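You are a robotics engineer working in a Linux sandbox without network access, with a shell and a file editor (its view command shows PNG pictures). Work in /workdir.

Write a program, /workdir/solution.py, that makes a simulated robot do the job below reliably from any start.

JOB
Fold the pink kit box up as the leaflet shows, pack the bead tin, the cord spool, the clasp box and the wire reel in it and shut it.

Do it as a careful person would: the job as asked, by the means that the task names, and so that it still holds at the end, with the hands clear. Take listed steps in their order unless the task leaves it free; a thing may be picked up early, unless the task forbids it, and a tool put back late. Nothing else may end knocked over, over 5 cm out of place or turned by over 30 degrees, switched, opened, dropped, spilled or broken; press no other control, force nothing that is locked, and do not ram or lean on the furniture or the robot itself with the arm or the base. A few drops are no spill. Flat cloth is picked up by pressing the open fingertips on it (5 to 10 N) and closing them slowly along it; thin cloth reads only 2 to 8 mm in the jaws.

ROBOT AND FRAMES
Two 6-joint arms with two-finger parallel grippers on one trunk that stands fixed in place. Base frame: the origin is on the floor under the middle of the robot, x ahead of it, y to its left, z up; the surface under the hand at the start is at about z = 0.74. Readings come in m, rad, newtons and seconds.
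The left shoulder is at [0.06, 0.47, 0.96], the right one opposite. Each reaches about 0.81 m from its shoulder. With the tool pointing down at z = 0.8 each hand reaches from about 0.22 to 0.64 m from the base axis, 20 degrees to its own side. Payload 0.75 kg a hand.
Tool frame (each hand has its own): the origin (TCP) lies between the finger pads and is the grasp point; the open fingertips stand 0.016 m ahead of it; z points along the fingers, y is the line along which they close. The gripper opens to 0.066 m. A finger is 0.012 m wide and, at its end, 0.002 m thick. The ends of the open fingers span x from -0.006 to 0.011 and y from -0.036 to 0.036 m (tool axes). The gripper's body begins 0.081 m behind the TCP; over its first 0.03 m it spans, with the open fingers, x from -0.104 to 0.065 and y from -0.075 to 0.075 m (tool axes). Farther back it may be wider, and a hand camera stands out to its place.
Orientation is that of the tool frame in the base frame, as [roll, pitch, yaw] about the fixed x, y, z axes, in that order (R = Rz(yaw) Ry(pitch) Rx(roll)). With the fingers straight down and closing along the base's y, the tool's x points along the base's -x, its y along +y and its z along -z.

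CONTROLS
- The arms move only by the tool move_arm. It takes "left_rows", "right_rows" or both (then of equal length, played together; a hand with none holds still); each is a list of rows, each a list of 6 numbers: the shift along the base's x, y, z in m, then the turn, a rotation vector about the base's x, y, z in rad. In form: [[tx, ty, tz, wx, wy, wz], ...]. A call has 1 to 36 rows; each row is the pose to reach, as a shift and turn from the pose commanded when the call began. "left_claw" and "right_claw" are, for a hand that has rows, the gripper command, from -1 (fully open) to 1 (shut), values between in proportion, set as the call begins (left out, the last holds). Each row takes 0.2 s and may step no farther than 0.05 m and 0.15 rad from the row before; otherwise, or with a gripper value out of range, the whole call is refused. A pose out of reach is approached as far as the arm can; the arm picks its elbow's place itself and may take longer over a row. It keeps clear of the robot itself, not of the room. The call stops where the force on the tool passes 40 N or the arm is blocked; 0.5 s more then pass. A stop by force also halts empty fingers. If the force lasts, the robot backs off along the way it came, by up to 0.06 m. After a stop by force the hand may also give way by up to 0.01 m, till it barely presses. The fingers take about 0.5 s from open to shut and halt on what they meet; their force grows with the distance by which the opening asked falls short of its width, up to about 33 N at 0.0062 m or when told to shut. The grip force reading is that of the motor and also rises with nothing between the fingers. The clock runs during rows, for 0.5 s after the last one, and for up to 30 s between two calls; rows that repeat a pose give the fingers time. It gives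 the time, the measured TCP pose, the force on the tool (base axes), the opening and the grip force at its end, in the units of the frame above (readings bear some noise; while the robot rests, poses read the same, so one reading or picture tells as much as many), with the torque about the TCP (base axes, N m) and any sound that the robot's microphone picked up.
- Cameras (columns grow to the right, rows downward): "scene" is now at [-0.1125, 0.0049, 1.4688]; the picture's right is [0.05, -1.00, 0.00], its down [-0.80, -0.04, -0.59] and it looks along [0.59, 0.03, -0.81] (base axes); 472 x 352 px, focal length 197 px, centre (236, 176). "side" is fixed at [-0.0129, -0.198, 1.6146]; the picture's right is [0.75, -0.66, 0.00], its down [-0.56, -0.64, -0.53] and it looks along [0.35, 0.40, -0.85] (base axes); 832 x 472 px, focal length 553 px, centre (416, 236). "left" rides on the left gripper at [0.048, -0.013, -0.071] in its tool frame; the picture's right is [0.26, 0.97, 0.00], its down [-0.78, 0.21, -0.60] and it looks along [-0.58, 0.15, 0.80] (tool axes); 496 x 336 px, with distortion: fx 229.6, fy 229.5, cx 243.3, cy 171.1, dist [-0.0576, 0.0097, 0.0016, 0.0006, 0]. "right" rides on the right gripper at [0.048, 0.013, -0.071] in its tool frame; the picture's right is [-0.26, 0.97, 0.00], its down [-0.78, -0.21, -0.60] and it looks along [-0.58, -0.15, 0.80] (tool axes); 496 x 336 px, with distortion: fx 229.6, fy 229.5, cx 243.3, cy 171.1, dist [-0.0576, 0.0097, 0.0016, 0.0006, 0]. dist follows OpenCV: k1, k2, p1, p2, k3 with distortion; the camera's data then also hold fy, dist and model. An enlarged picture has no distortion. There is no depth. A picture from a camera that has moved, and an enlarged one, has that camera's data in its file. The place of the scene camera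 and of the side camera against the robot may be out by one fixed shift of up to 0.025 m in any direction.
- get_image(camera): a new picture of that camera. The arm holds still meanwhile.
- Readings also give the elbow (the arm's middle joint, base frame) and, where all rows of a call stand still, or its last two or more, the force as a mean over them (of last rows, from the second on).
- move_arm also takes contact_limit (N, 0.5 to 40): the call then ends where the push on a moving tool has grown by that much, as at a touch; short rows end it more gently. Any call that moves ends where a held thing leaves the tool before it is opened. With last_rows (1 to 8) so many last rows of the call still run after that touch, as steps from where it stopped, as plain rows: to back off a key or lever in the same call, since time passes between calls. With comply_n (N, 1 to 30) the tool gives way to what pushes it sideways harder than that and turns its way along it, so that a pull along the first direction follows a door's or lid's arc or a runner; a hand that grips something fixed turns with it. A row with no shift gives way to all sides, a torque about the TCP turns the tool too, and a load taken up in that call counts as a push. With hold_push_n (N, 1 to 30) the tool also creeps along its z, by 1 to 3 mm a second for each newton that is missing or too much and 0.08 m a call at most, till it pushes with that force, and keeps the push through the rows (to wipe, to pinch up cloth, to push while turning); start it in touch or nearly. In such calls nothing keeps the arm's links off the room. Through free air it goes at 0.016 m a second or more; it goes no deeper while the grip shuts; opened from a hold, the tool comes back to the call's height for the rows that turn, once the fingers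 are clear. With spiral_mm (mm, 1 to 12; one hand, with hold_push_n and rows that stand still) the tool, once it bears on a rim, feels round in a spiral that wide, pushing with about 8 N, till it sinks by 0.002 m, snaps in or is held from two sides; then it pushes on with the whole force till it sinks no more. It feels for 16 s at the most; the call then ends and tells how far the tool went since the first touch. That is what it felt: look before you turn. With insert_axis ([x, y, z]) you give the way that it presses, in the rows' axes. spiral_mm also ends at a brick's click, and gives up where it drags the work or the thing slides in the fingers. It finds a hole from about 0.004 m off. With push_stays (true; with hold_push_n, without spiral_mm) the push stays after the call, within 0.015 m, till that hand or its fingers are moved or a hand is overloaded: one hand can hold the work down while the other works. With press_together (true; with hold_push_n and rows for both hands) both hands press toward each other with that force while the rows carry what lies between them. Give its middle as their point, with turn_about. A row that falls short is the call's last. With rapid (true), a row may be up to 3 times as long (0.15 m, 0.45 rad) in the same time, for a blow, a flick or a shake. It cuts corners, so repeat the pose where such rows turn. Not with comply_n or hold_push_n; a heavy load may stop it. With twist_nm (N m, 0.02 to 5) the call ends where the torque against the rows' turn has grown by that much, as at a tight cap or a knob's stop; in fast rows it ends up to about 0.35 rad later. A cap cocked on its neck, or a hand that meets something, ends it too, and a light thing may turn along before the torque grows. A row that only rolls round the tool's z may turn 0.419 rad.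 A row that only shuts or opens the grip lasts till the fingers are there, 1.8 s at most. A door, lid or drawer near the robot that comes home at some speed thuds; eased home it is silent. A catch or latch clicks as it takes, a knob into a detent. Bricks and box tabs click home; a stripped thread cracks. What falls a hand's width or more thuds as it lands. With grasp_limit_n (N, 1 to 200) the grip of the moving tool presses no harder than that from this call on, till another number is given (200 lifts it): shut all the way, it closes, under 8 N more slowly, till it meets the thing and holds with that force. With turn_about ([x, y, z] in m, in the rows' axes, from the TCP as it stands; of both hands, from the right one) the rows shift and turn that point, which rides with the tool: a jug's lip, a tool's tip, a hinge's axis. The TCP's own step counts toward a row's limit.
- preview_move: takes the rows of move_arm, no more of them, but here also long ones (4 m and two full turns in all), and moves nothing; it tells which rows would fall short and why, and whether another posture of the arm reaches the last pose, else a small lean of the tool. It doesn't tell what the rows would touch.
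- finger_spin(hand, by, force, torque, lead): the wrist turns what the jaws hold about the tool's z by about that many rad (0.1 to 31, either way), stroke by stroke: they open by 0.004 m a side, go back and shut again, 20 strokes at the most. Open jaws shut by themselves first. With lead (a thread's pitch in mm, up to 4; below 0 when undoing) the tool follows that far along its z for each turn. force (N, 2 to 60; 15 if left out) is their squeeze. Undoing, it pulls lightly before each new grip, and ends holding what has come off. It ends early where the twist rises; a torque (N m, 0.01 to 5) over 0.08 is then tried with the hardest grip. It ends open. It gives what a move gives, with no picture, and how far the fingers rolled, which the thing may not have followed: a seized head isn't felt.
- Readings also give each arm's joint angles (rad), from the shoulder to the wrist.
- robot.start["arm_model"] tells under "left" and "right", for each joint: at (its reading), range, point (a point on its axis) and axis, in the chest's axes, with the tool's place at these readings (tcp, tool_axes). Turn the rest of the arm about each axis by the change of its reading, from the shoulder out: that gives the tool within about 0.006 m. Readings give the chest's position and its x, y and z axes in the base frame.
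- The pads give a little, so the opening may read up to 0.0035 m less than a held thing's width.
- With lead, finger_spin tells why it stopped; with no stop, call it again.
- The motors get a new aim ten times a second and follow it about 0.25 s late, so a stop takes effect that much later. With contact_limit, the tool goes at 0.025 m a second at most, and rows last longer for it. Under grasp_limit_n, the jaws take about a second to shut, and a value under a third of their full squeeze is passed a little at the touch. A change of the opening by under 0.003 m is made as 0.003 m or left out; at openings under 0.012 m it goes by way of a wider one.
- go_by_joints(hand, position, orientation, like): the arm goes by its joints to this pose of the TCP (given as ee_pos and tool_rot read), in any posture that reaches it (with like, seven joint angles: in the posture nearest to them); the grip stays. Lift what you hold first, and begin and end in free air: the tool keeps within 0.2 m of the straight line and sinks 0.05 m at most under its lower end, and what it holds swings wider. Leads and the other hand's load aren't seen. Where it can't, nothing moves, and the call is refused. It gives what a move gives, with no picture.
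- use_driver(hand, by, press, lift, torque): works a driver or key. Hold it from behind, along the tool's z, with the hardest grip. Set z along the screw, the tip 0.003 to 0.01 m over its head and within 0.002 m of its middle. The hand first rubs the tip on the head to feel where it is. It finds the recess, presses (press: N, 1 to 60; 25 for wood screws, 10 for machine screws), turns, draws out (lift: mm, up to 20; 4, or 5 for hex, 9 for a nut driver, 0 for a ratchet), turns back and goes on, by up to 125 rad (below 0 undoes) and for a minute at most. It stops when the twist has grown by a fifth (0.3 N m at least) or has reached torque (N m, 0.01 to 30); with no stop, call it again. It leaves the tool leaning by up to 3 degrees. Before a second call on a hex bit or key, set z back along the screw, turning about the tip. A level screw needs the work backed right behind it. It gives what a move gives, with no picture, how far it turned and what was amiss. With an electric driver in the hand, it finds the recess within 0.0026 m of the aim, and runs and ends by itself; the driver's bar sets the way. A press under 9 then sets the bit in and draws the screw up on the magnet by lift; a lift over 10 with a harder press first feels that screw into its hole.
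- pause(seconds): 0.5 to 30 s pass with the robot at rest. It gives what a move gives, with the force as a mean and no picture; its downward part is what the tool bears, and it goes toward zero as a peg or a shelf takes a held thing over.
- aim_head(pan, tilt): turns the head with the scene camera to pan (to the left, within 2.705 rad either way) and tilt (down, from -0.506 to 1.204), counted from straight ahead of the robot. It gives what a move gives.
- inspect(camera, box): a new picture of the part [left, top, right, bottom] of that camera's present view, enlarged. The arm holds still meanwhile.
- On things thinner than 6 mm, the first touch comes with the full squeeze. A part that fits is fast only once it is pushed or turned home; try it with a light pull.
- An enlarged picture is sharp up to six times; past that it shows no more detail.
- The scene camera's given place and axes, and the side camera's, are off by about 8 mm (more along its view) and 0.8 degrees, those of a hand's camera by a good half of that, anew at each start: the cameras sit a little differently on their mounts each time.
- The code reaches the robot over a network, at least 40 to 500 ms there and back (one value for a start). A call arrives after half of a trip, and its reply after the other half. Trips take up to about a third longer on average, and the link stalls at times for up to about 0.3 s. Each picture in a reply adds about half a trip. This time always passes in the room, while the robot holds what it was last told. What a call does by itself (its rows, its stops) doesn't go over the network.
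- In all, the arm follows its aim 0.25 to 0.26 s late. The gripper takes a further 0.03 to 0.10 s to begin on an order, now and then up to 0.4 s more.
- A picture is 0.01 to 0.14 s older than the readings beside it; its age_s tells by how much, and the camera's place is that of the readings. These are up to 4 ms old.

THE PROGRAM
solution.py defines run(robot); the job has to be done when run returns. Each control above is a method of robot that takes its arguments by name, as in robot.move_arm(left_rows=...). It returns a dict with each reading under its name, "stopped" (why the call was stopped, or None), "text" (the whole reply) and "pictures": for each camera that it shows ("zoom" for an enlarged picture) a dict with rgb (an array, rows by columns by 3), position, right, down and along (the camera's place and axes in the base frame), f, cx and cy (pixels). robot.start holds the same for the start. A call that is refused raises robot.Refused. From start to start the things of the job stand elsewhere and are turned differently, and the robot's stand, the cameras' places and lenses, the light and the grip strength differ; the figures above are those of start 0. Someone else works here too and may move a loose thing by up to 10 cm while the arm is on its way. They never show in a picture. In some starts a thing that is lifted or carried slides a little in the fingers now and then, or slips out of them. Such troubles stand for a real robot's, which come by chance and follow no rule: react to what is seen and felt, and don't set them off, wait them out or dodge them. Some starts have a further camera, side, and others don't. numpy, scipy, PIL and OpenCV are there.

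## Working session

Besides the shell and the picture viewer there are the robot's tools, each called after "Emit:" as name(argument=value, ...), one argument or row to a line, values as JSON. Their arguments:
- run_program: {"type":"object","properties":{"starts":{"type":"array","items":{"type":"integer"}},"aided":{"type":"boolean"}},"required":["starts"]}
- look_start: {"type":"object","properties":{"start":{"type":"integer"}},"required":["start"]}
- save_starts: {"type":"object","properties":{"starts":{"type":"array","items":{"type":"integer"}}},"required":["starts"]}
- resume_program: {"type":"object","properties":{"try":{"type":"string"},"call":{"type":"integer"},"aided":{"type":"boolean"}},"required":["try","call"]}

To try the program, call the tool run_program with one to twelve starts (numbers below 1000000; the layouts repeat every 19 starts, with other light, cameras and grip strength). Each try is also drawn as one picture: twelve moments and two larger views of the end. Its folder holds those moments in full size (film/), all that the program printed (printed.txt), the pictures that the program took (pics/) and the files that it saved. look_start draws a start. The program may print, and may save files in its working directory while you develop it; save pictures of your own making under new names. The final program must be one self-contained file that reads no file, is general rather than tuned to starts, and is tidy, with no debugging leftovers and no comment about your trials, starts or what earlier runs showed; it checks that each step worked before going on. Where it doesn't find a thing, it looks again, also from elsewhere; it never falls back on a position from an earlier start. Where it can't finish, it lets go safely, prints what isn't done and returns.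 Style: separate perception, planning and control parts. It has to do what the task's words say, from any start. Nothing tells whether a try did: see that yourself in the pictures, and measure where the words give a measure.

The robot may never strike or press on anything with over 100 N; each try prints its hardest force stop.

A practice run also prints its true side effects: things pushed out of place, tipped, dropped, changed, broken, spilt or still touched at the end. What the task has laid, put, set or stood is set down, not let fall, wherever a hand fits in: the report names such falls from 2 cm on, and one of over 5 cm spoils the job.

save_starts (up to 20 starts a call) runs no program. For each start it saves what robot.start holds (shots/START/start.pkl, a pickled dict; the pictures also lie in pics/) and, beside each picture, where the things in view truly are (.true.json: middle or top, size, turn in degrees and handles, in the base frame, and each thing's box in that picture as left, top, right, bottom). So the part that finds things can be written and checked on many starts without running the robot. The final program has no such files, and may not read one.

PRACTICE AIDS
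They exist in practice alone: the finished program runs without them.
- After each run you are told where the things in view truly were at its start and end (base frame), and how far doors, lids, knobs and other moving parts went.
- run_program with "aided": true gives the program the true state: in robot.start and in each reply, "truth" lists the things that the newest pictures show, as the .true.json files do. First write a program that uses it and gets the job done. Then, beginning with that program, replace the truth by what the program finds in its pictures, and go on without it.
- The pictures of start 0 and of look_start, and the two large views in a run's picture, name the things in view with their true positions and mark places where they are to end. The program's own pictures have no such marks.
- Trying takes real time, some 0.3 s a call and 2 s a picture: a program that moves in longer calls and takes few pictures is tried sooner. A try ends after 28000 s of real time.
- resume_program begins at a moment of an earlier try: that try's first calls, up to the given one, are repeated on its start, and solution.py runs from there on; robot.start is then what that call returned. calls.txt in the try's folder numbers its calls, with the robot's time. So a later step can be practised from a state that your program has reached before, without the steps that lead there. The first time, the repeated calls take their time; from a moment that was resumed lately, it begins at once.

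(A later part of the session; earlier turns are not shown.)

```bash
cd /workdir; cat dev/src/10_geometry.py dev/src/20_arm.py dev/src/30_box.py
```

```text
"""Folds the pink kit box, packs the four goods in it and shuts it.

Parts: geometry, the arm's model, the box's model, perception, planning, control and the job.
Lengths are in metres and angles in radians unless a name or a comment says otherwise.
"""
import itertools
import re
from collections import namedtuple

import cv2
import numpy as np
from scipy.ndimage import map_coordinates
from scipy.optimize import least_squares
from scipy.spatial import cKDTree
from scipy.spatial.transform import Rotation

# ======================================================================== geometry

MM = 0.001
DEG = np.pi / 180
EX, EY, EZ = np.eye(3)
TABLE = 0.74
SIDES = {"left": 1, "right": -1}
OTHER = {"left": "right", "right": "left"}


class Failed(Exception):
    """A step did not work."""


def unit(v):
    v = np.asarray(v, float)
    return v / np.linalg.norm(v)


def turn(vector):
    """Rotation matrix of a rotation vector."""
    return cv2.Rodrigues(np.asarray(vector, float))[0]


def turn_vector(matrix):
    return Rotation.from_matrix(matrix).as_rotvec()


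def wrap(angle):
    return (angle + np.pi) % (2 * np.pi) - np.pi


def tool_frame(z, x):
    """Tool axes with the fingers along z and the tool's x as near as may be to x."""
    z = unit(z)
    x = unit(np.asarray(x, float) - z * np.dot(x, z))
    return np.column_stack([x, np.cross(z, x), z])


def within(corners, points):
    """Which points lie in a convex polygon, going by x and y."""
    edges = np.roll(corners, -1, 0) - corners
    off = points[:, None] - corners
    sides = edges[:, 0] * off[..., 1] - edges[:, 1] * off[..., 0]
    return (sides >= 0).all(1) | (sides <= 0).all(1)


DOWN = tool_frame(-EZ, -EX)


# ======================================================================== the arm's model

UPPER_ARM, UPPER_ARM_BEND, FOREARM, HAND = 0.30585, 0.196, 0.30, 0.1997
TIP = np.array([0.003, 0.0, 0.0165])
WRIST_TO_TOOL = np.array([[0, 0, 1.0], [0, 1, 0], [-1, 0, 0]])
STIFFNESS = np.array([80.0, 380.0, 380.0, 65.0, 120.0, 11.0])
SAG = np.array([0.0, 2.85, 2.65, 15.5, 10.0, 20.0]) * 1e-3
PLAY = np.array([5.7, 3.3, 8.2, 2.9, 1.7, 5.8]) * 1e-3
PLAY_PER_LOAD = np.array([0.0, 1.33, 0.0, 0.0, 0.0, 0.0]) * 1e-3
USUAL_JOINTS = np.array([0.0, 0.6, 1.3, 0.0, 1.0, 0.0])

# How far an arm may differ from its readings: the turn and shift of its base and of its camera,
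# and for each joint an offset, a flex under load and an error of scale.
ERROR_SPREAD = np.concatenate([[0.005, 0.005, 0.015], [0.012, 0.012, 0.005], [0.012] * 3, [0.004] * 3,
                               [0.02, 0.02, 0.02, 0.04, 0.04, 0.02],
                               [1e-4, 0.002, 0.004, 0.005, 0.005, 1e-4], [0.008] * 3 + [0.002] * 3])


class ArmModel:
    """Kinematics of one arm, as its readings have them and as the cameras show them to be."""

    def __init__(self, side, shoulder):
        self.side = side
        self.shoulder = np.asarray(shoulder, float)
        self.error = np.zeros(len(ERROR_SPREAD))

    def chain(self, q):
        """A point on each joint's axis, the axes, and the TCP's place and orientation."""
        waist = turn(EZ * q[0])
        lean = q[1] + UPPER_ARM_BEND
        elbow = self.shoulder + waist @ [UPPER_ARM * np.sin(lean), 0, UPPER_ARM * np.cos(lean)]
        forearm = waist @ turn(EY * (q[1] + q[2] - np.pi / 2)) @ turn(EX * q[3])
        wrist = elbow + FOREARM * forearm[:, 0]
        hand = forearm @ turn(EY * q[4]) @ turn(EX * q[5])
        points = np.array([self.shoulder, self.shoulder, elbow, wrist, wrist, wrist])
        axes = np.array([EZ, waist[:, 1], waist[:, 1], forearm[:, 0], forearm[:, 1], hand[:, 0]])
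        return points, axes, wrist + HAND * hand[:, 0], hand @ WRIST_TO_TOOL

    def read_pose(self, q):
        return self.chain(q)[2:]

    def read_joints(self, position, rotation):
        """Joint angles of a read TCP pose; beyond reach the arm comes out straight."""
        wrist = position - HAND * rotation[:, 2] - self.shoulder
        span = min(np.linalg.norm(wrist), UPPER_ARM + FOREARM - 1e-6)
        waist = np.arctan2(wrist[1], wrist[0])
        at_shoulder = np.arccos((UPPER_ARM ** 2 + span ** 2 - FOREARM ** 2) / (2 * UPPER_ARM * span))
        at_elbow = np.arccos((UPPER_ARM ** 2 + FOREARM ** 2 - span ** 2) / (2 * UPPER_ARM * FOREARM))
        shoulder = np.arctan2(np.hypot(*wrist[:2]), wrist[2]) - at_shoulder - UPPER_ARM_BEND
        elbow = np.pi - at_elbow + UPPER_ARM_BEND
        m = (turn(EZ * waist) @ turn(EY * (shoulder + elbow - np.pi / 2))).T @ rotation @ WRIST_TO_TOOL.T
        return np.array([waist, shoulder, elbow, np.arctan2(m[1, 0], -m[2, 0]),
                         np.arccos(np.clip(m[0, 0], -1, 1)), np.arctan2(m[0, 1], m[0, 2])])

    def load(self, q):
        """Torque of the arm's own weight about each joint."""
        points, axes, _, rotation = self.chain(q)
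        shoulder, elbow, wrist = points[1:4]
        torque = np.zeros(6)
        for joints, mass, centre in ((2, 0.8, shoulder + 0.68 * (elbow - shoulder)),
                                     (3, 0.74, elbow + 0.6 * (wrist - elbow)),
                                     (6, 0.75, wrist + rotation @ [-0.01, 0, 0.085])):
            lever = centre - points[:joints]
            torque[:joints] += 9.81 * mass * (lever[:, 0] * axes[:joints, 1] - lever[:, 1] * axes[:joints, 0])
        return torque

    def tip_jacobian(self, q):
        points, axes, position, rotation = self.chain(q)
        return np.cross(axes, position + rotation @ TIP - points).T

    def joint_error(self, q):
        usual = USUAL_JOINTS - [0.8 * SIDES[self.side], 0, 0, 0, 0, 0]
        return self.error[12:18] + self.error[18:24] * self.load(q) + self.error[24:30] * (q - usual)

    def tip_pose(self, q):
        """True place of the shut fingertips and true tool axes at the read joint angles."""
        position, rotation = self.read_pose(q + self.joint_error(q))
        base = turn(self.error[:3])
        return self.shoulder + self.error[3:6] + base @ (position + rotation @ TIP - self.shoulder), base @ rotation

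    def solve(self, tip, rotation):
        """Read joint angles that truly bring the fingertips to this pose."""
        base = turn(self.error[:3])
        position = self.shoulder + base.T @ (tip - rotation @ TIP - self.shoulder - self.error[3:6])
        true = self.read_joints(position, base.T @ rotation)
        return true - self.joint_error(true - self.joint_error(true))

    def camera_pose(self, q, mount):
        """True axes and place of the hand's camera; mount holds the given ones in the tool frame."""
        tip, rotation = self.tip_pose(q)
        return rotation @ mount[0] @ turn(self.error[6:9]), tip + rotation @ (mount[1] + self.error[9:12] - TIP)


def finger_points(gap, fingers):
    """Points on the fingers' edges, in tool axes from the shut tip; fingers holds their signs along y."""
    back, across, out = np.meshgrid(np.arange(0, 50.0), np.linspace(0, 1, 5), [0, 1], indexing="ij")
    x = (across - 1) * (5.5 + 0.364 * back) + across * (5.5 + 0.213 * back)
    y = gap / MM / 2 + np.where(out, 1.8 + 0.456 * back, 0.105 * back)
    return MM * np.vstack([np.column_stack([x.ravel(), sign * y.ravel(), -back.ravel()]) for sign in fingers])


# ======================================================================== the box's model
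# The box's frame lies in the middle of its floor, half way up the card: x to the lid, y to the left.

CARD = 2.8 * MM
FLOOR = TABLE + CARD
BOARD_HALF, BOARD_TOP = 75 * MM, TABLE + 10 * MM
Place = namedtuple("Place", "xy yaw")
Panel = namedtuple("Panel", "parent pivot outward corners")


def both_halves(half):
    return half + [(x, -y) for x, y in reversed(half)]


def die_cut():
    """The panels of the blank, parents first, from their flat outlines in millimetres."""
    cut = {"floor": (None, (0, 0), (1, 0), both_halves([(-71.6, 86.5), (71.6, 86.5)])),
           "front wall": ("floor", (-71.6, 0), (-1, 0), both_halves([(-118.7, 88.2), (-71.6, 88.2)])),
           "wall top": ("front wall", (-118.7, 0), (-1, 0), both_halves([(-125.2, 84), (-118.7, 84.2)])),
           "inner wall": ("wall top", (-125.2, 0), (-1, 0), both_halves([(-172.2, 81.2), (-125.2, 84)])),
           "back wall": ("floor", (71.6, 0), (1, 0), both_halves([(71.6, 86.5), (118.4, 86.5)])),
           "lid": ("back wall", (118.4, 0), (1, 0), both_halves([(118.4, 82.8), (251.5, 82.8)])),
           "lid flap": ("lid", (251.5, 0), (1, 0), both_halves([(251.5, 77.8), (291.6, 65.4)]))}
    for side, s in SIDES.items():
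        for name, parent, pivot, outward, corners in (
                ("side", "floor", (0, 86.5), (0, 1), [(-69.4, 86.5), (-69.4, 133.6), (69.4, 133.6), (69.4, 86.5)]),
                ("front ear", side + " side", (-68.1, 111), (-1, 0),
                 [(-129.3, 90.1), (-129.3, 122.2), (-109.2, 132), (-68.1, 132), (-68.1, 90.1)]),
                ("back ear", side + " side", (68.1, 111), (1, 0),
                 [(68.1, 90), (68.1, 132), (104.2, 132), (123.4, 122), (123.4, 90)]),
                ("lid wing", "lid", (185, 82.2), (0, 1),
                 [(126.1, 82.2), (127.7, 90), (133, 98), (142, 106), (153, 113), (168.4, 121), (231.1, 121),
                  (246.3, 82.2)])):
            cut[f"{side} {name}"] = (parent, (pivot[0], s * pivot[1]), (outward[0], s * outward[1]),
                                     [(x, s * y) for x, y in corners][::s])
    return {name: Panel(parent, np.append(pivot, 0) * MM, np.append(outward, 0.0),
                        np.pad(np.array(corners, float), ((0, 0), (0, 1))) * MM)
            for name, (parent, pivot, outward, corners) in cut.items()}


PANELS = die_cut()
OUTLINE = MM * np.array(both_halves([
    (-172.2, 30.3), (-175.2, 32), (-175.2, 63.5), (-172.2, 65), (-172.2, 81.2), (-120.3, 84.2), (-120.3, 90.1),
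    (-129.3, 90.1), (-129.3, 122.2), (-109.2, 132), (-69.4, 132), (-69.4, 133.6), (69.4, 133.6), (69.4, 132),
    (104.2, 132), (123.4, 122), (123.4, 90), (120.1, 90), (120.1, 82.8), (126.1, 82.8), (127.7, 90), (133, 98),
    (142, 106), (153, 113), (168.4, 121), (231.1, 121), (246.1, 82.8), (253.1, 82.8), (253.1, 77.3),
    (291.6, 65.4)]))


class Box:
    """Where the box lies and how far each crease is folded."""

    def __init__(self, x, y, yaw, angles=None):
        self.x, self.y, self.yaw = x, y, yaw
        self.angles = {name: 0.0 for name in PANELS} | dict(angles or {})
        self.axes = turn(EZ * yaw)
        self.origin = np.array([x, y, TABLE + CARD / 2])
        self.placed = {"floor": (self.axes, self.origin)}

    def folded(self, angles):
        return Box(self.x, self.y, self.yaw, self.angles | angles)

    def placement(self, name):
        """Rotation and shift that carry a panel from its flat place to its place in the room."""
        if name not in self.placed:
            panel = PANELS[name]
            rotation, shift = self.placement(panel.parent)
            fold = turn(np.array([panel.outward[1], -panel.outward[0], 0]) * self.angles[name])
            self.placed[name] = rotation @ fold, shift + rotation @ (panel.pivot - fold @ panel.pivot)
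        return self.placed[name]

    def on(self, name, flat):
        """Place in the room of points of a panel, given in the flat blank's frame."""
        rotation, shift = self.placement(name)
        return np.asarray(flat) @ rotation.T + shift

    def at(self, x, y, height):
        """Place in the room of a point given in millimetres, its height counted from the table."""
        return self.origin + self.axes @ [x * MM, y * MM, height * MM - CARD / 2]

    def local(self, point):
        """The reverse of at."""
        return ((point - self.origin) @ self.axes + EZ * CARD / 2) / MM

    def distance(self, other):
        """How far the flat blank's corners lie at most from those of another."""
        flat = np.pad(OUTLINE, ((0, 0), (0, 1)))
        return np.linalg.norm(self.on("floor", flat) - other.on("floor", flat), axis=1).max()
```

```bash
cd /workdir; cat dev/src/50_plan.py dev/src/60_control.py
```

```text
# ======================================================================== planning

Way = namedtuple("Way", "tip rotation force", defaults=(np.zeros(3),))
OPEN, SHUT = 66 * MM, 0.0
CREASE_TORQUE = 1.22  # N m for each metre of crease


def lean(box, tilt=0, toward=0, spin=180):
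    """Tool axes from degrees in the box's frame: the azimuth of the tool's x, then the fingers' tilt and its way."""
    hinge = np.array([np.sin(toward * DEG), -np.cos(toward * DEG), 0])
    return box.axes @ turn(hinge * tilt * DEG) @ turn(EZ * (spin + 180) * DEG) @ DOWN


def shifted(way, shift):
    return Way(way.tip + shift, way.rotation)


def swung(way, centre, vector):
    """A pose turned about a point."""
    rotation = turn(vector)
    return way._replace(tip=centre + rotation @ (way.tip - centre), rotation=rotation @ way.rotation)


def reaching(model, tip, least=0):
    """The most upright pose at a point that the arm reaches with ease, or None."""
    heading = np.arctan2(*(tip - model.shoulder)[1::-1])
    for tilt in range(least, 41, 5):
        rotation = turn(EZ * heading) @ turn(-EY * tilt * DEG) @ turn(-EZ * heading) @ DOWN
        q = model.solve(tip, rotation)
        if comfortable(q) and q[2] > 0.8:
            return Way(tip, rotation)
    return None


def easier(model, way):
    """Of a pose and its twin with the fingers swapped, the one that rolls the wrist less."""
    return min((way, way._replace(rotation=way.rotation @ turn(EZ * np.pi))),
               key=lambda twin: abs(model.solve(*twin[:2])[5]))


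def board_push(model, board, goal):
    """Start and end of a push with open fingers on an edge, or astride a corner, of the goods board."""
    shift = np.append(goal - board.xy, 0)
    heading = np.arctan2(shift[1], shift[0])
    eighth = round((heading - board.yaw) / (45 * DEG))
    facing = board.yaw + eighth * 45 * DEG
    forward, course = turn(EZ * facing)[:, 0], turn(EZ * np.clip(heading, facing - 0.2, facing + 0.2))[:, 0]
    behind = (BOARD_HALF * np.sqrt(2) - OPEN / 2 if eighth % 2 else BOARD_HALF) + 6.5 * MM
    tip = np.append(board.xy, TABLE + 5 * MM) - behind * forward
    slope = 0.22 if np.linalg.norm((tip - model.shoulder)[:2]) > 0.54 else 0
    touch = easier(model, Way(tip, tool_frame(-EZ - slope * forward, forward)))
    return shifted(touch, -0.012 * forward), shifted(touch, (shift @ course) * course)


class Stroke:
    """The arc on which a fingertip pushes a panel round its crease.

    Each key holds an angle of the crease, the spot on the flat blank that the fingertip follows there
    (millimetres) and the hand's lean (degrees). Of open fingers, the lower one pushes.
    """

    def __init__(self, box, panel, keys, gap=SHUT):
        self.box, self.name, self.panel = box, panel, PANELS[panel]
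        self.keys, self.gap = np.array(keys, float), gap
        lower = -np.sign(lean(box, *self.keys[0, 3:])[2, 1])
        self.points = finger_points(gap, [lower] if gap else [1, -1])
        self.blade = EY * lower * gap / 2
        self.along = np.cross(EZ, self.panel.outward)
        spot = np.append(self.keys[-1, 1:3], 0) * MM
        self.face = next(panel.corners for panel in PANELS.values() if within(panel.corners, spot[None]))
        self.radius = (spot - self.panel.pivot) @ self.panel.outward
        self.push = CREASE_TORQUE * np.ptp(self.panel.corners @ self.along) / self.radius

    def way(self, angle, push=0.0):
        x, y, *hand = (np.interp(angle / DEG, self.keys[:, 0], column) for column in self.keys[:, 1:].T)
        box, rotation = self.box.folded({self.name: angle}), lean(self.box, *hand)
        return Way(box.on(self.name, [x * MM, y * MM, 0]) - rotation @ self.blade, rotation,
                   push * box.placement(self.name)[0][:, 2])

    def arc(self, start, end, push=0.0):
        count = int(abs(end - start) * self.radius / (6 * MM)) + 1
        return [self.way(angle, push) for angle in np.linspace(start, end, count + 1)[1:]]

    def pushed(self, way):
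        """The angle to which the fingers push the panel in a pose."""
        rotation, shift = self.box.placement(self.panel.parent)
        local = (way.tip + self.points @ way.rotation.T - shift) @ rotation - self.panel.pivot
        out, up = local @ self.panel.outward, local[:, 2]
        radius = np.hypot(out, up)
        flat = self.panel.pivot + np.outer(local @ self.along, self.along) + np.outer(radius, self.panel.outward)
        touching = within(self.face, flat)
        touching[0] = True
        angles = wrap(np.arctan2(up, out) - np.pi / 2) + np.pi / 2 + CARD / 2 / radius
        return angles[touching].max()

    def pushing(self, degrees, push=0.0):
        """Poses in which the fingers push the panel to these angles."""
        return [self.way(self.angle_for(angle * DEG), push) for angle in degrees]

    def angle_for(self, wanted):
        """How far round its arc the fingertip has to go to push the panel to an angle."""
        angle = wanted
        for _ in range(12):
            angle += 0.6 * (wanted - self.pushed(self.way(angle)))
        return angle


def roll_way(box, wall, roll, gap):
    """Pose in which the right hand's far finger pushes the front wall and its inner wall to angles in degrees."""
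    folded = box.folded({"front wall": wall * DEG, "wall top": min(0.7 * roll, 90) * DEG,
                         "inner wall": max(0.3 * roll, roll - 90) * DEG})
    touch = folded.on("inner wall", MM * np.array([-156, -30, -1.4]))
    behind = 18 * MM * max(0, np.sin((115 - wall - roll) * DEG)) + 1.8 * MM + gap / 2
    push = np.interp(roll, (0, 15, 35, 60), (2, 5.5, 5.5, 4)) * folded.placement("inner wall")[0][:, 2]
    return Way(touch - behind * box.axes[:, 0], lean(box, spin=270), push)


def front_grip(box, side):
    return Way(box.at(-68.3, 10 * SIDES[side], 24), lean(box, spin=90 * SIDES[side]))


def line(model, start, end, step=0.03, turn_step=0.11):
    """Way points on a straight line; the tool turns as it would if the joints went straight there."""
    a, b = model.solve(*start[:2]), model.solve(*end[:2])
    swing = turn_vector(end.rotation @ start.rotation.T)
    count = max(1, int(np.ceil(np.linalg.norm(end.tip - start.tip) / step - 1e-6)))
    while True:
        shares = np.arange(count + 1) / count
        if np.linalg.norm(swing) < 0.6:
            rotations = [turn(swing * s) @ start.rotation for s in shares]
        else:
            rotations = [model.tip_pose(a + (b - a) * s)[1] for s in shares]
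        if all(np.linalg.norm(turn_vector(r @ before.T)) <= turn_step for before, r in zip(rotations, rotations[1:])):
            return [Way(start.tip + (end.tip - start.tip) * s, r, start.force + (end.force - start.force) * s)
                    for s, r in zip(shares[1:], rotations[1:])]
        count += 1 + count // 6


def comfortable(q):
    """Whether joint angles keep clear of their stops, a straight elbow and a straight wrist."""
    return 0.55 < q[2] < 2.9 and q[1] < 1.19 and abs(q[3]) < 2.6 and 0.3 < q[4] < 2.12 and abs(q[5]) < 2.9


def survey_poses(model, box, count):
    """Varied hand poses from which the hand's camera sees much of the flat blank's outline."""
    random = np.random.default_rng(0)
    rim = box.on("floor", np.pad(OUTLINE_POINTS.data[::40], ((0, 0), (0, 1))))
    poses = []
    for _ in range(20000):
        tip = box.at(random.uniform(-120, 140), random.uniform(-140, 140), random.uniform(70, 150))
        heading = np.arctan2(*(tip - model.shoulder)[1::-1])
        rotation = (turn(EZ * heading) @ turn([random.uniform(-0.6, 0.6), random.uniform(-0.8, 0.3), 0])
                    @ turn(EZ * random.uniform(-2.4, 2.4)) @ DOWN)
        q = model.solve(tip, rotation)
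        if not comfortable(q) or abs(q[3]) > 1.4 or q[4] < 0.5 or (tip - 0.13 * rotation[:, 2])[0] < 0.3:
            continue
        rays = (rim - tip) @ rotation - [0.045, 0, -0.087]
        ahead, aside = np.arctan2(-rays[:, 0], rays[:, 2]), np.arctan2(rays[:, 1], np.hypot(rays[:, 0], rays[:, 2]))
        in_view = (ahead > 0.1) & (ahead < 1.2) & (np.abs(aside) < np.where(ahead < 0.45, 0.7, 0.3))
        if in_view.mean() > 0.3:
            poses.append((q, Way(tip, rotation)))
            if len(poses) == 12 * count:
                break
    chosen = poses[:1]
    while len(chosen) < min(count, len(poses)):
        chosen.append(max(poses, key=lambda pose: min(
            np.linalg.norm((pose[0] - q) * [4, 2, 1.5, 1, 1, 0.6]) for q, _ in chosen)))
    return [way for _, way in sorted(chosen, key=lambda pose: pose[0][5] + pose[0][3])]


# ======================================================================== control

MOST_ROWS = 36


class Arm:
    """One arm's state, and the commands that make its soft joints follow a path of the fingertips."""

    def __init__(self, side, start):
        chest = np.array(start["chest position"]) + start["arm_model"][side]["point"][1]
        self.side, self.model = side, ArmModel(side, chest)
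        self.heading = np.zeros(6)
        self.take(start)
        self.commanded, self.target = (self.read[0], DOWN), self.pose

    def take(self, reply):
        self.read = (np.array(reply[self.side + "_ee_pos"]),
                     Rotation.from_euler("xyz", reply[self.side + "_tool_rot"]).as_matrix())
        self.q = self.model.read_joints(*self.read)
        self.gap = reply[self.side + "_finger_gap"]
        self.force = np.array(reply[self.side + "_ft_force"])

    @property
    def pose(self):
        return Way(*self.model.tip_pose(self.q))

    def drive(self, way):
        """A way point's joint angles, and how far beyond them to aim for its force."""
        q = self.model.solve(way.tip, way.rotation)
        return q, self.model.tip_jacobian(q).T @ way.force / STIFFNESS

    def aims(self, path):
        """Poses to command for a path, with sag, friction and the wanted push allowed for."""
        poses, before = [], sum(self.drive(self.target))
        for way in path:
            q, push = self.drive(way)
            self.heading = np.clip(self.heading + (q + push - before) / 0.002, -1, 1)
            load = self.model.load(q)
            poses.append(self.model.read_pose(q - SAG * load + push
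                                              + self.heading * (PLAY + PLAY_PER_LOAD * np.abs(load))))
            before = q + push
        self.target = path[-1]
        return poses


def short_steps(starts, aims):
    """The hands' lists of poses, made equally long and filled in so that no row steps too far."""
    rows = {side: [starts[side]] for side in aims}
    for k in range(max(map(len, aims.values()))):
        steps = {}
        for side, poses in aims.items():
            (position, rotation), (new_position, new_rotation) = rows[side][-1], poses[min(k, len(poses) - 1)]
            steps[side] = position, rotation, new_position - position, turn_vector(new_rotation @ rotation.T)
        count = 1 + int(max(max(np.linalg.norm(step[2]) / 0.048, np.linalg.norm(step[3]) / 0.145)
                            for step in steps.values()))
        for side, (position, rotation, shift, swing) in steps.items():
            rows[side] += [(position + shift * share, turn(swing * share) @ rotation)
                           for share in np.arange(1, count + 1) / count]
    return {side: poses[1:] for side, poses in rows.items()}


class Body:
    """The robot's arms, head and cameras."""

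    def __init__(self, robot):
        self.robot = robot
        self.arms = {side: Arm(side, robot.start) for side in SIDES}
        self.mounts = {side: [] for side in SIDES}
        self.heard = ""
        self.scene = None

    def take(self, reply):
        for arm in self.arms.values():
            arm.take(reply)
        self.heard += reply["text"].lower()

    def unwind(self, side, position, rotation):
        """Goes by the joints to a read pose, after which the commanded pose is known exactly."""
        self.take(self.robot.go_by_joints(hand=side, position=[float(v) for v in position],
                                          orientation=Rotation.from_matrix(rotation).as_euler("xyz").tolist()))
        arm = self.arms[side]
        arm.commanded, arm.target = (np.array(position, float), rotation), arm.pose

    def follow(self, paths, gaps=None, carrying=False, **options):
        """Plays paths of one way point a row, together; gaps gives openings of the fingers."""
        aims = {side: self.arms[side].aims(path) for side, path in paths.items()}
        for side, gap in (gaps or {}).items():
            if gap is not None:
                options[side + "_claw"] = float(np.clip(1 - 2 * gap / OPEN, -1, 1))
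        for _ in range(20):
            aims = short_steps({side: arm.commanded for side, arm in self.arms.items()}, aims)
            played = self.play({side: poses[:MOST_ROWS] for side, poses in aims.items()}, options, carrying)
            aims = {side: poses[played:] for side, poses in aims.items()}
            if not any(aims.values()):
                return
        raise Failed("a move did not come to its end")

    def play(self, aims, options, carrying):
        """One call of move_arm; tells how many rows were played. Card that gives in the jaws may end it early."""
        rows = {}
        for side, poses in aims.items():
            position, rotation = self.arms[side].commanded
            rows[side + "_rows"] = [np.r_[p - position, turn_vector(r @ rotation.T)].tolist() for p, r in poses]
        reply = self.robot.move_arm(**rows, **options)
        self.take(reply)
        why = reply["stopped"] or ("out of reach" if "out of reach" in reply["text"] else "")
        for side, poses in aims.items():
            self.arms[side].commanded = self.arms[side].read if why else poses[-1]
        if not why:
            return MOST_ROWS
        if "left the tool" in why and not carrying:
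            return int(re.search(r"row (\d+)", why + " row 1")[1]) - 1
        for side in aims:
            self.arms[side].target = self.arms[side].pose
        raise Failed(f"a move was cut short: {why}")

    def route(self, side, ways, step):
        """Straight lines from an arm's last target through way points."""
        arm = self.arms[side]
        return [point for start, end in zip([arm.target, *ways], ways) for point in line(arm.model, start, end, step)]

    def go(self, side, *ways, step=0.035, gap=None, **options):
        self.follow({side: self.route(side, ways, step)}, {side: gap}, **options)

    def go_both(self, ways, step=0.035, gaps=None):
        self.follow({side: self.route(side, points, step) for side, points in ways.items()}, gaps)

    def line_up(self, side, way):
        """Brings a free hand exactly to a pose by repeating one approach; gives the pose aimed at for that."""
        arm, aim = self.arms[side], way
        outward = unit((way.tip - arm.model.shoulder) * [1, 1, 0])
        for attempt in range(3):
            if attempt:
                aim = shifted(aim, way.tip - arm.pose.tip)
            self.go(side, shifted(aim, MM * (9 * EZ - 4 * outward + 3 * np.cross(EZ, outward))))
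            self.go(side, aim, step=0.003)
            if np.linalg.norm(arm.pose.tip - way.tip) < 0.7 * MM:
                break
        return aim

    def grip(self, side, gap, force=200):
        """Moves the fingers with the arm at rest; gives the opening that they come to."""
        arm = self.arms[side]
        self.follow({side: [arm.target] * (2 if gap else 5)}, {side: gap}, grasp_limit_n=force)
        return arm.gap

    def wait(self, seconds):
        self.take(self.robot.pause(seconds=seconds))

    def aim_head(self, pan, tilt):
        self.take(self.robot.aim_head(pan=pan, tilt=tilt))
        self.scene = View(self.robot.get_image(camera="scene")["pictures"]["scene"])

    def look(self, points=None):
        """A scene picture, enlarged so that it just holds the points if any are given."""
        if points is None:
            view = View(self.robot.get_image(camera="scene")["pictures"]["scene"])
        else:
            pixels = self.scene.project(points)
            corners = np.clip([np.floor(pixels.min(0)), np.ceil(pixels.max(0))], 0, self.scene.rgb.shape[1::-1])
            view = View(self.robot.inspect(camera="scene", box=corners.astype(int).ravel().tolist())["pictures"]["zoom"])
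        view.axes, view.position = self.scene.axes, self.scene.position
        return view

    def hand_view(self, side):
        view = View(self.robot.get_image(camera=side)["pictures"][side])
        position, rotation = self.arms[side].read
        self.mounts[side].append((rotation.T @ view.axes, (view.position - position) @ rotation))
        return view

    def mount(self, side):
        """The hand camera's given axes and place in the tool frame."""
        axes, places = zip(*self.mounts[side])
        return Rotation.from_matrix(np.array(axes)).mean().as_matrix(), np.median(places, axis=0)
```

```bash
cd /workdir; cat dev/src/70_job.py dev/src/75_fold.py dev/src/85_shut.py
```

```text
# ======================================================================== the job: making room

PARK = {side: Way(np.array([0.32, 0.30 * sign, 0.92]), DOWN) for side, sign in SIDES.items()}
AWAY = {side: Way(np.array([0.26, 0.42 * sign, 1.0]), DOWN) for side, sign in SIDES.items()}
BOARD_ASIDE = np.array([0.33, -0.385])
TRAY_SPOT, LID_SPOT, PACKING_SPOT = (0.385, 0.0), (0.31, 0.0), (0.35, -0.03)


class Bench:
    """What is known of the things on the table, and the moves that all steps share."""

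    def __init__(self, robot):
        self.body = Body(robot)
        self.arms = self.body.arms
        self.box = self.board = self.board_home = None
        self.shots = {side: [] for side in SIDES}

    def spot(self, x, y):
        """A point on the table that is given from the robot, as the cameras have it."""
        return np.array([x, y]) + np.mean([arm.model.error[3:5] for arm in self.arms.values()], axis=0)

    def park(self, *sides):
        self.body.go_both({side: [self.raised(side), PARK[side]] for side in sides or SIDES})

    def raised(self, side, height=0.075):
        target = self.arms[side].target
        return shifted(target, max(0, TABLE + height - target.tip[2]) * EZ)

    def hover(self, side, way, gap, height=0.075):
        """Goes over the things on the table to above a pose."""
        above = shifted(way, max(0.015, TABLE + height - way.tip[2]) * EZ)
        self.body.go(side, self.raised(side, height))
        self.body.go(side, above, gap=gap, grasp_limit_n=200)

    def press(self, ways, force):
        """Brings hovering fingertips down on things and leans on them."""
        self.body.go_both({side: [shifted(way, 10 * MM * EZ)] for side, way in ways.items()}, step=0.02)
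        self.body.go_both({side: [way] for side, way in ways.items()}, step=0.004)
        for shares in ((0.4, 0.7, 1), (1,)):
            for side in ways:
                arm = self.arms[side]
                arm.target = arm.pose._replace(force=arm.target.force)
            self.body.follow({side: [self.arms[side].target._replace(force=-force * share * EZ) for share in shares]
                              for side in ways})

    def unpress(self, *sides):
        paths = {}
        for side in sides:
            arm = self.arms[side]
            paths[side] = ([arm.pose._replace(force=arm.target.force[2] * EZ / 2), arm.pose]
                           + line(arm.model, arm.pose, shifted(arm.pose, 0.025 * EZ), 0.009))
        self.body.follow(paths)

    def drag(self, starts, ends, force):
        """Slides a flat thing over the table under the fingertips."""
        for side, way in starts.items():
            self.hover(side, way, SHUT)
        self.press(starts, force)
        count = int(max(np.linalg.norm(ends[side].tip - starts[side].tip) for side in starts) / 0.008) + 1
        paths = {}
        for side, start in starts.items():
            shift, swing = ends[side].tip - start.tip, turn_vector(ends[side].rotation @ start.rotation.T)
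            push = force * (0.4 * shift / max(np.linalg.norm(shift), 0.02) - EZ)
            touch = self.arms[side].pose.tip
            paths[side] = [Way(touch + shift * share, turn(swing * share) @ start.rotation, push)
                           for share in np.arange(count + 1) / count]
        self.body.follow(paths)
        self.unpress(*starts)

    def blank_rim(self, box):
        flat = np.pad(OUTLINE, ((0, 0), (0, 1)))
        views = [self.body.look(box.on("floor", flat[half] * 1.15)) for half in (flat[:, 0] < 0.13, flat[:, 0] > 0.06)]
        return [np.vstack(rays) for rays in zip(*map(card_rim, views))]

    def see_blank(self):
        rough = find_blank(self.body.look())
        box = rough and place_blank(self.blank_rim(rough), self.body.scene, rough)
        if not box:
            raise Failed("the flat box was not found")
        self.box = box


def get_bearings(bench):
    """Finds the flat box and, by its known shape, the true pose of the scene camera."""
    body = bench.body
    for side in SIDES:
        body.unwind(side, AWAY[side].tip, DOWN)
    for pan, tilt in ((0.0, 0.95), (0.15, 1.05), (-0.15, 0.85)):
        body.aim_head(pan, tilt)
        box = find_blank(body.scene)
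        sighting = box and sight_blank(bench.blank_rim(box), body.scene.axes, body.scene.position, box)
        if sighting and sighting.good:
            body.scene.axes, body.scene.position = box.axes @ sighting.axes, box.origin + box.axes @ sighting.position
            bench.box = box
            return
    raise Failed("the flat box was not found")


def calibrate(bench, count):
    """Measures each arm's errors with its own camera over the flat box."""
    body = bench.body
    for side, arm in bench.arms.items():
        for _ in range(3):
            box, shots = bench.box, []
            for way in survey_poses(arm.model, box, count):
                body.go(side, way, way)
                view = body.hand_view(side)
                shots.append(Shot(view, card_rim(view), box))
            body.go(side, AWAY[side])
            bench.see_blank()
            if box.distance(bench.box) < 2 * MM:
                bench.shots[side] += shots
                if calibrate_arm(arm.model, body.mount(side), bench.shots[side]) >= 0.6 * len(bench.shots[side]):
                    break
        else:
            raise Failed(f"the {side} arm could not be calibrated")


def slide_board(bench, goal, tolerance):
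    """Pushes the goods board by its edge with the right hand's open fingers."""
    body = bench.body
    for _ in range(6):
        bench.see_board()
        if np.linalg.norm(goal - bench.board.xy) < tolerance:
            return
        start, end = board_push(bench.arms["right"].model, bench.board, goal)
        bench.hover("right", start, OPEN)
        body.go("right", shifted(start, 0.012 * EZ))
        body.go("right", start, step=0.004)
        body.go("right", end, shifted(end, 0.008 * unit(start.tip - end.tip)), step=0.009)
        body.go("right", bench.raised("right"), AWAY["right"])
    raise Failed("the goods board did not slide")


def centre_blank(bench):
    """Slides the flat box to where both hands reach all of its tray."""
    goal = Box(*bench.spot(*TRAY_SPOT), 0.0)
    for _ in range(8):
        box = bench.box
        if box.distance(goal) < 0.02:
            return
        starts, ends = ({side: reaching(bench.arms[side].model, place.at(30, 110 * sign, 3), least=10)
                         for side, sign in SIDES.items()} for place in (box, goal))
        if not all(starts.values()):
            side = "left" if starts["left"] else "right"
            starts, ends = ({side: reaching(bench.arms[side].model, place.at(0, 0, 3))} for place in (box, goal))
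        bench.drag(starts, ends, 11)
        bench.body.go_both({side: [bench.raised(side), AWAY[side]] for side in SIDES})
        bench.see_blank()
    raise Failed("the flat box did not slide")


# ======================================================================== the job: folding

BLADE_GAP, BLADE_TILT = 56 * MM, 50


def lift_by_ear(bench, side):
    """Pinches a front ear of the flat box by its edges and raises it; gives the pose in which to let go."""
    body, arm = bench.body, bench.arms[side]
    way = Way(bench.box.at(-127.5, 109.7 * SIDES[side], 0), lean(bench.box))
    bench.hover(side, way, 42 * MM)
    aim = body.line_up(side, shifted(way, 0.006 * EZ))
    body.go(side, shifted(aim, -0.007 * EZ), step=0.002)
    if not 28 * MM < body.grip(side, SHUT, 10) < 39 * MM:
        raise Failed("the ear was missed")
    body.go(side, shifted(way, 0.034 * EZ), step=0.005)
    return shifted(way, 0.010 * EZ)


def lift_by_side(bench, side, x, rise):
    """Takes a standing side wall by its faces and raises the box's front; gives the pose in which to let go."""
    body, box, sign = bench.body, bench.box, SIDES[side]
    way = Way(box.on(side + " side", MM * np.array([x, 110 * sign, 0])),
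              lean(box, 90 - box.angles[side + " side"] / DEG, -90 * sign))
    above = shifted(way, -0.035 * way.rotation[:, 2])
    bench.hover(side, above, 24 * MM)
    body.go(side, above, way, step=0.012)
    body.grip(side, SHUT, 20)

    def lifted(share):
        rolled = swung(way, box.at(x, 86.5 * sign, 0), -sign * 3 * DEG * box.axes[:, 0])
        return swung(rolled, box.at(290, 0, 0), share * rise / ((290 - x) * MM) * box.axes[:, 1])
    body.go(side, lifted(0.2), lifted(1), step=0.005)
    return lifted(0.25)


def slide_under(bench, side, stroke, inward, release):
    """Slides a fingertip under the panel that the other hand holds up, which then lets go."""
    body, helper = bench.body, OTHER[side]
    under = shifted(stroke.way(0), 5 * MM * EZ)
    before = shifted(under, -0.03 * inward)
    bench.hover(side, before, stroke.gap)
    body.go(side, shifted(before, 0.012 * EZ))
    body.go(side, before, under, step=0.006)
    body.go(helper, release, step=0.006)
    body.grip(helper, max(bench.arms[helper].gap + 7 * MM, 20 * MM))
    body.go(helper, shifted(release, -0.04 * release.rotation[:, 2]), step=0.012)


def hold_down(bench, side, x, y, rotation, gap=SHUT, force=20):
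    way = Way(bench.box.at(x, y, 3), rotation)
    bench.hover(side, way, gap)
    bench.press({side: way}, force)


def crease(bench, side, stroke, start, angle, most):
    """Pushes a panel round to an angle with up to most newtons, lets the crease set and backs off."""
    body, arm = bench.body, bench.arms[side]
    end, push = stroke.angle_for(angle), stroke.push
    body.follow({side: stroke.arc(start, end, push)})
    for _ in range(7):
        lack = angle - stroke.pushed(arm.pose)
        if lack < 2 * DEG or push >= most:
            break
        q, aim = arm.drive(stroke.way(end, 1))
        give = stroke.way(end, 1).force @ arm.model.tip_jacobian(q) @ aim
        push = min(push + min(lack * stroke.radius / give, 6), most)
        body.follow({side: [stroke.way(end, push)]})
    body.wait(5)
    bench.note(f"{stroke.name} {push:.0f} N", stroke.pushed(arm.pose))
    body.follow({side: [arm.target._replace(force=arm.target.force * share) for share in (0.6, 0.3)]
                 + stroke.arc(end, stroke.angle_for(0.45 * angle) - 5 * DEG)})


def fold_side(bench, side):
    helper, sign = OTHER[side], SIDES[side]

    def planned():
        return Stroke(bench.box, side + " side", [(angle, -5, y * sign, BLADE_TILT, -90 * sign)
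                                                  for angle, y in ((55, 120), (70, 125.5))], BLADE_GAP)
    if bench.box.angles[helper + " side"] < 30 * DEG:
        release = lift_by_ear(bench, helper)
    else:
        release = lift_by_side(bench, helper, -52, 44 * MM)
    bench.note("lifted", 0)
    slide_under(bench, side, planned(), -sign * bench.box.axes[:, 1], release)
    hold_down(bench, helper, 0, -5 * sign, lean(bench.box, 30, 90 * sign))
    bench.see_box()
    stroke = planned()
    crease(bench, side, stroke, 10 * DEG, 147 * DEG, 26)
    bench.body.go(side, bench.raised(side, 0.09))
    bench.unpress(helper)
    bench.park()
    bench.see_box()


def fold_ear(bench, side, end):
    """end is -1 for the front ear and 1 for the back one."""
    sign, panel = SIDES[side], f"{side} {'back' if end > 0 else 'front'} ear"
    box = bench.box.folded({side + " side": bench.box.angles[side + " side"] - 11 * DEG})
    leans = [(0, 20, -125)] if end > 0 else [(10, 14, -70), (75, 23, -25)]
    stroke = Stroke(box, panel, [(angle, 111 * end, 110 * sign, tilt, toward * sign) for angle, tilt, toward in leans])
    start = stroke.angle_for(box.angles[panel]) - 3 * DEG
    bench.hover(side, stroke.way(start), SHUT)
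    bench.body.go(side, stroke.way(start), step=0.012)
    crease(bench, side, stroke, start, 138 * DEG, 6)
    bench.body.go(side, bench.raised(side))
    bench.see_box()


def fold_ears(bench, side):
    helper = OTHER[side]
    hold_down(bench, helper, 0, 22 * SIDES[helper], lean(bench.box, 30, 90 * SIDES[side]))
    for end in (1, -1):
        fold_ear(bench, side, end)
    bench.unpress(helper)
    bench.park()


def raise_front(bench):
    """Folds the front wall up, with the inner wall still in line with it."""
    body = bench.body

    def planned():
        return Stroke(bench.box, "front wall", [(angle, -156, -66, BLADE_TILT, toward, toward + 90)
                                                for angle, toward in ((0, 115), (23, 92))], BLADE_GAP)
    release = lift_by_side(bench, "left", -42, 28 * MM)
    bench.note("lifted", 0)
    slide_under(bench, "right", planned(), bench.box.axes[:, 1], release)
    hold_down(bench, "left", 14, 18, lean(bench.box, 30, -130), force=24)
    bench.see_box()
    stroke = planned()
    body.follow({"right": stroke.arc(4 * DEG, 88 * DEG, 2)})
    body.wait(4)
    bench.note("wall", 0)
    body.follow({"right": stroke.arc(88 * DEG, 40 * DEG)})
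    body.go("right", shifted(bench.arms["right"].target, -0.07 * bench.box.axes[:, 1]), PARK["right"])
    bench.see_box()


def roll_front(bench):
    """Rolls the inner wall over the ears, pinches it to the front wall and rocks it till its tabs click."""
    body, box, arm = bench.body, bench.box, bench.arms["right"]
    start, gap = box.angles["front wall"] / DEG, 43 * MM
    before = shifted(roll_way(box, start, 0, SHUT), -0.008 * box.axes[:, 0])
    bench.hover("right", before, SHUT, 0.115)
    body.go("right", before, step=0.012)
    body.follow({"right": [roll_way(box, wall, 0, SHUT) for wall in np.linspace(start, 78, 8)]})
    body.go("right", roll_way(box, 78, 0, gap), step=0.008, gap=gap)
    body.follow({"right": [roll_way(box, min(angle, 91), max(angle - 91, 0), gap) for angle in range(81, 212, 5)]})
    for roll, gap in ((140, 33 * MM), (160, 23 * MM)):
        body.go("right", roll_way(box, 91, roll, gap), step=0.004, gap=gap)
    body.go("right", Way(box.at(-63, -30, 14), arm.target.rotation), step=0.003)
    body.heard = ""
    body.grip("right", SHUT)
    for _ in range(3):
        body.go("right", *(Way(box.at(-67.5, -30, 15), lean(box, tilt, 0, 270)) for tilt in (3, 6, 9, 9, 6, 3, 0, -4, 0)))
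        if body.heard.count("click") >= 2:
            break
    body.grip("right", 24 * MM)
    bench.park("right")
    bench.unpress("left")
    bench.park("left")
    bench.see_box()


def take_box(bench, side):
    """Grips the tray's double front wall."""
    way = front_grip(bench.box, side)
    bench.hover(side, way, 24 * MM)
    bench.body.go(side, way, step=0.012)
    if not 5 * MM < bench.body.grip(side, SHUT, 25) < 14 * MM:
        raise Failed("the front wall was missed")


def lift_by_front(bench, side, spot):
    """Brings the tray to a spot and raises the lid off the table; gives the pose in which to let go."""
    take_box(bench, side)
    box = bench.box = Box(*bench.spot(*spot), 0.0, bench.box.angles)
    way = front_grip(box, side)
    raised = swung(shifted(way, 0.010 * EZ), box.at(-73, 0, 10), -4 * DEG * box.axes[:, 1])
    bench.body.go(side, shifted(bench.arms[side].target, 0.006 * EZ), raised, step=0.008)
    return swung(way, box.at(-73, 0, 0), -2 * DEG * box.axes[:, 1])


def fold_on_lid(bench, side, panel, keys, angle, hold):
    helper, sign = OTHER[side], SIDES[side]
    release = lift_by_front(bench, helper, LID_SPOT)
    bench.note("lifted", 0)
    slide_under(bench, side, Stroke(bench.box, panel, keys, BLADE_GAP), -sign * bench.box.axes[:, 1], release)
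    hold_down(bench, helper, *hold, lean(bench.box, 30, 90 * sign, -90 * sign), 50 * MM)
    bench.see_box()
    crease(bench, side, Stroke(bench.box, panel, keys, BLADE_GAP), 10 * DEG, angle, 20)
    bench.body.go(side, shifted(bench.arms[side].target, 0.035 * sign * bench.box.axes[:, 1]), step=0.012)
    bench.body.go(side, bench.raised(side, 0.09))
    bench.unpress(helper)
    bench.park()
    bench.see_box()


def fold_flap(bench):
    fold_on_lid(bench, "right", "lid flap", [(angle, 280, -54, BLADE_TILT, toward, toward + 90)
                                             for angle, toward in ((10, 78), (45, 92))], 92 * DEG, (168, -18))


def fold_wing(bench, side):
    sign = SIDES[side]
    fold_on_lid(bench, side, side + " lid wing", [(angle, 197, y * sign, BLADE_TILT, -90 * sign)
                                                  for angle, y in ((55, 108), (70, 113.5))], 150 * DEG, (178, -12 * sign))


def raise_back(bench):
    """Turns the lid up like a page, so that the back wall folds up with it."""
    body = bench.body
    keys = [(angle, 160, -69, BLADE_TILT, 90, spin) for angle, spin in ((10, 180), (85, 265))]
    release = lift_by_front(bench, "left", PACKING_SPOT)
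    slide_under(bench, "right", Stroke(bench.box, "back wall", keys, BLADE_GAP), bench.box.axes[:, 1], release)
    hold_down(bench, "left", -8, 5, lean(bench.box, 20, -90, 90), 50 * MM)
    bench.see_box()
    stroke = Stroke(bench.box, "back wall", keys, BLADE_GAP)
    body.follow({"right": stroke.arc(4 * DEG, 90 * DEG, 2)})
    body.wait(4)
    bench.note("back", 0)
    body.follow({"right": stroke.arc(90 * DEG, 45 * DEG)})
    body.go("right", shifted(bench.arms["right"].target, -0.07 * bench.box.axes[:, 1]), PARK["right"])
    bench.unpress("left")
    bench.park("left")
    bench.see_box()
# ======================================================================== the job: shutting


def shut_lid(bench):
    body, box = bench.body, bench.box
    hold = Way(box.at(-68.3, 35, 38), lean(box, 56, -90, 90))
    bench.hover("left", hold, 24 * MM)
    body.go("left", hold, step=0.012)
    body.grip("left", SHUT, 25)
    box = bench.box = Box(*bench.spot(*PACKING_SPOT), 0.0, box.angles)
    hold = Way(box.at(-68.3, 35, 38), lean(box, 56, -90, 90))
    body.go("left", hold, hold._replace(force=-12 * EZ), step=0.008)
    bench.see_box()
    box = bench.box
    keys = [(0, 175, -62, 50, 103, 193), (70, 175, -56, 42, 95, 185)]
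    back = Stroke(box, "back wall", keys[:1])
    lid = Stroke(box.folded({"back wall": 89 * DEG}), "lid", keys)
    start = back.pushing([box.angles["back wall"] / DEG - 6])[0]
    beside = shifted(start, -0.04 * box.axes[:, 1])
    bench.hover("right", beside, SHUT)
    body.go("right", beside, start, step=0.015)
    body.follow({"right": back.pushing(np.linspace(box.angles["back wall"] / DEG, 89, 10), 1.5)})
    bench.note("back", 0)
    body.follow({"right": lid.pushing(range(0, 41, 5), 3)})
    snap(bench, "lid 40", True)
    body.follow({"right": lid.pushing(range(43, 56, 3), 2)})
    snap(bench, "lid 55", True)
    assert body.robot.truth["lid"]["now"] > 45
    body.go("left", hold)
    body.grip("left", 24 * MM)
    body.go("left", shifted(hold, -0.12 * hold.rotation[:, 2]), step=0.015)
    bench.note("free", 0)
    body.follow({"right": lid.pushing(range(58, 68, 3), 2)})
    snap(bench, "lid 67", True)
    save("ajar", bench)
    bench.see_box()

    def flap(lid_angle):
        return Stroke(bench.box.folded({"lid": lid_angle * DEG}), "lid flap", [(0, 276, -45, 25, -35)])
    now = bench.box.angles["lid"] / DEG
    start = flap(now).pushing([bench.box.angles["lid flap"] / DEG - 15])[0]
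    bench.hover("left", start, SHUT, 0.11)
    body.go("left", start, step=0.012)
    for angles in (range(50, 81, 6), range(86, 105, 6)):
        body.follow({"left": flap(now).pushing(angles, 3)})
        snap(bench, "flap", True)
    steps = np.arange(2, 11, 2)
    body.follow({"left": [flap(now + more).pushing([104], 3)[0] for more in steps], "right": lid.pushing(67 + steps, 2)})
    snap(bench, "tucked", True)
    body.go("left", shifted(bench.arms["left"].target, 0.012 * (EZ - box.axes[:, 0])), step=0.004)
    bench.park("left")
    body.follow({"right": lid.pushing(range(79, 92, 3), 4)})
    snap(bench, "down", True)
    bench.park("right")
    snap(bench, "let go", True)
    way = Way(bench.box.at(-48, 0, 51), lean(bench.box, 15, 90))
    bench.hover("right", way, SHUT)
    bench.press({"right": way}, 15)
    snap(bench, "pressed", True)
    bench.unpress("right")
    bench.park("right")
    bench.see_box()
```

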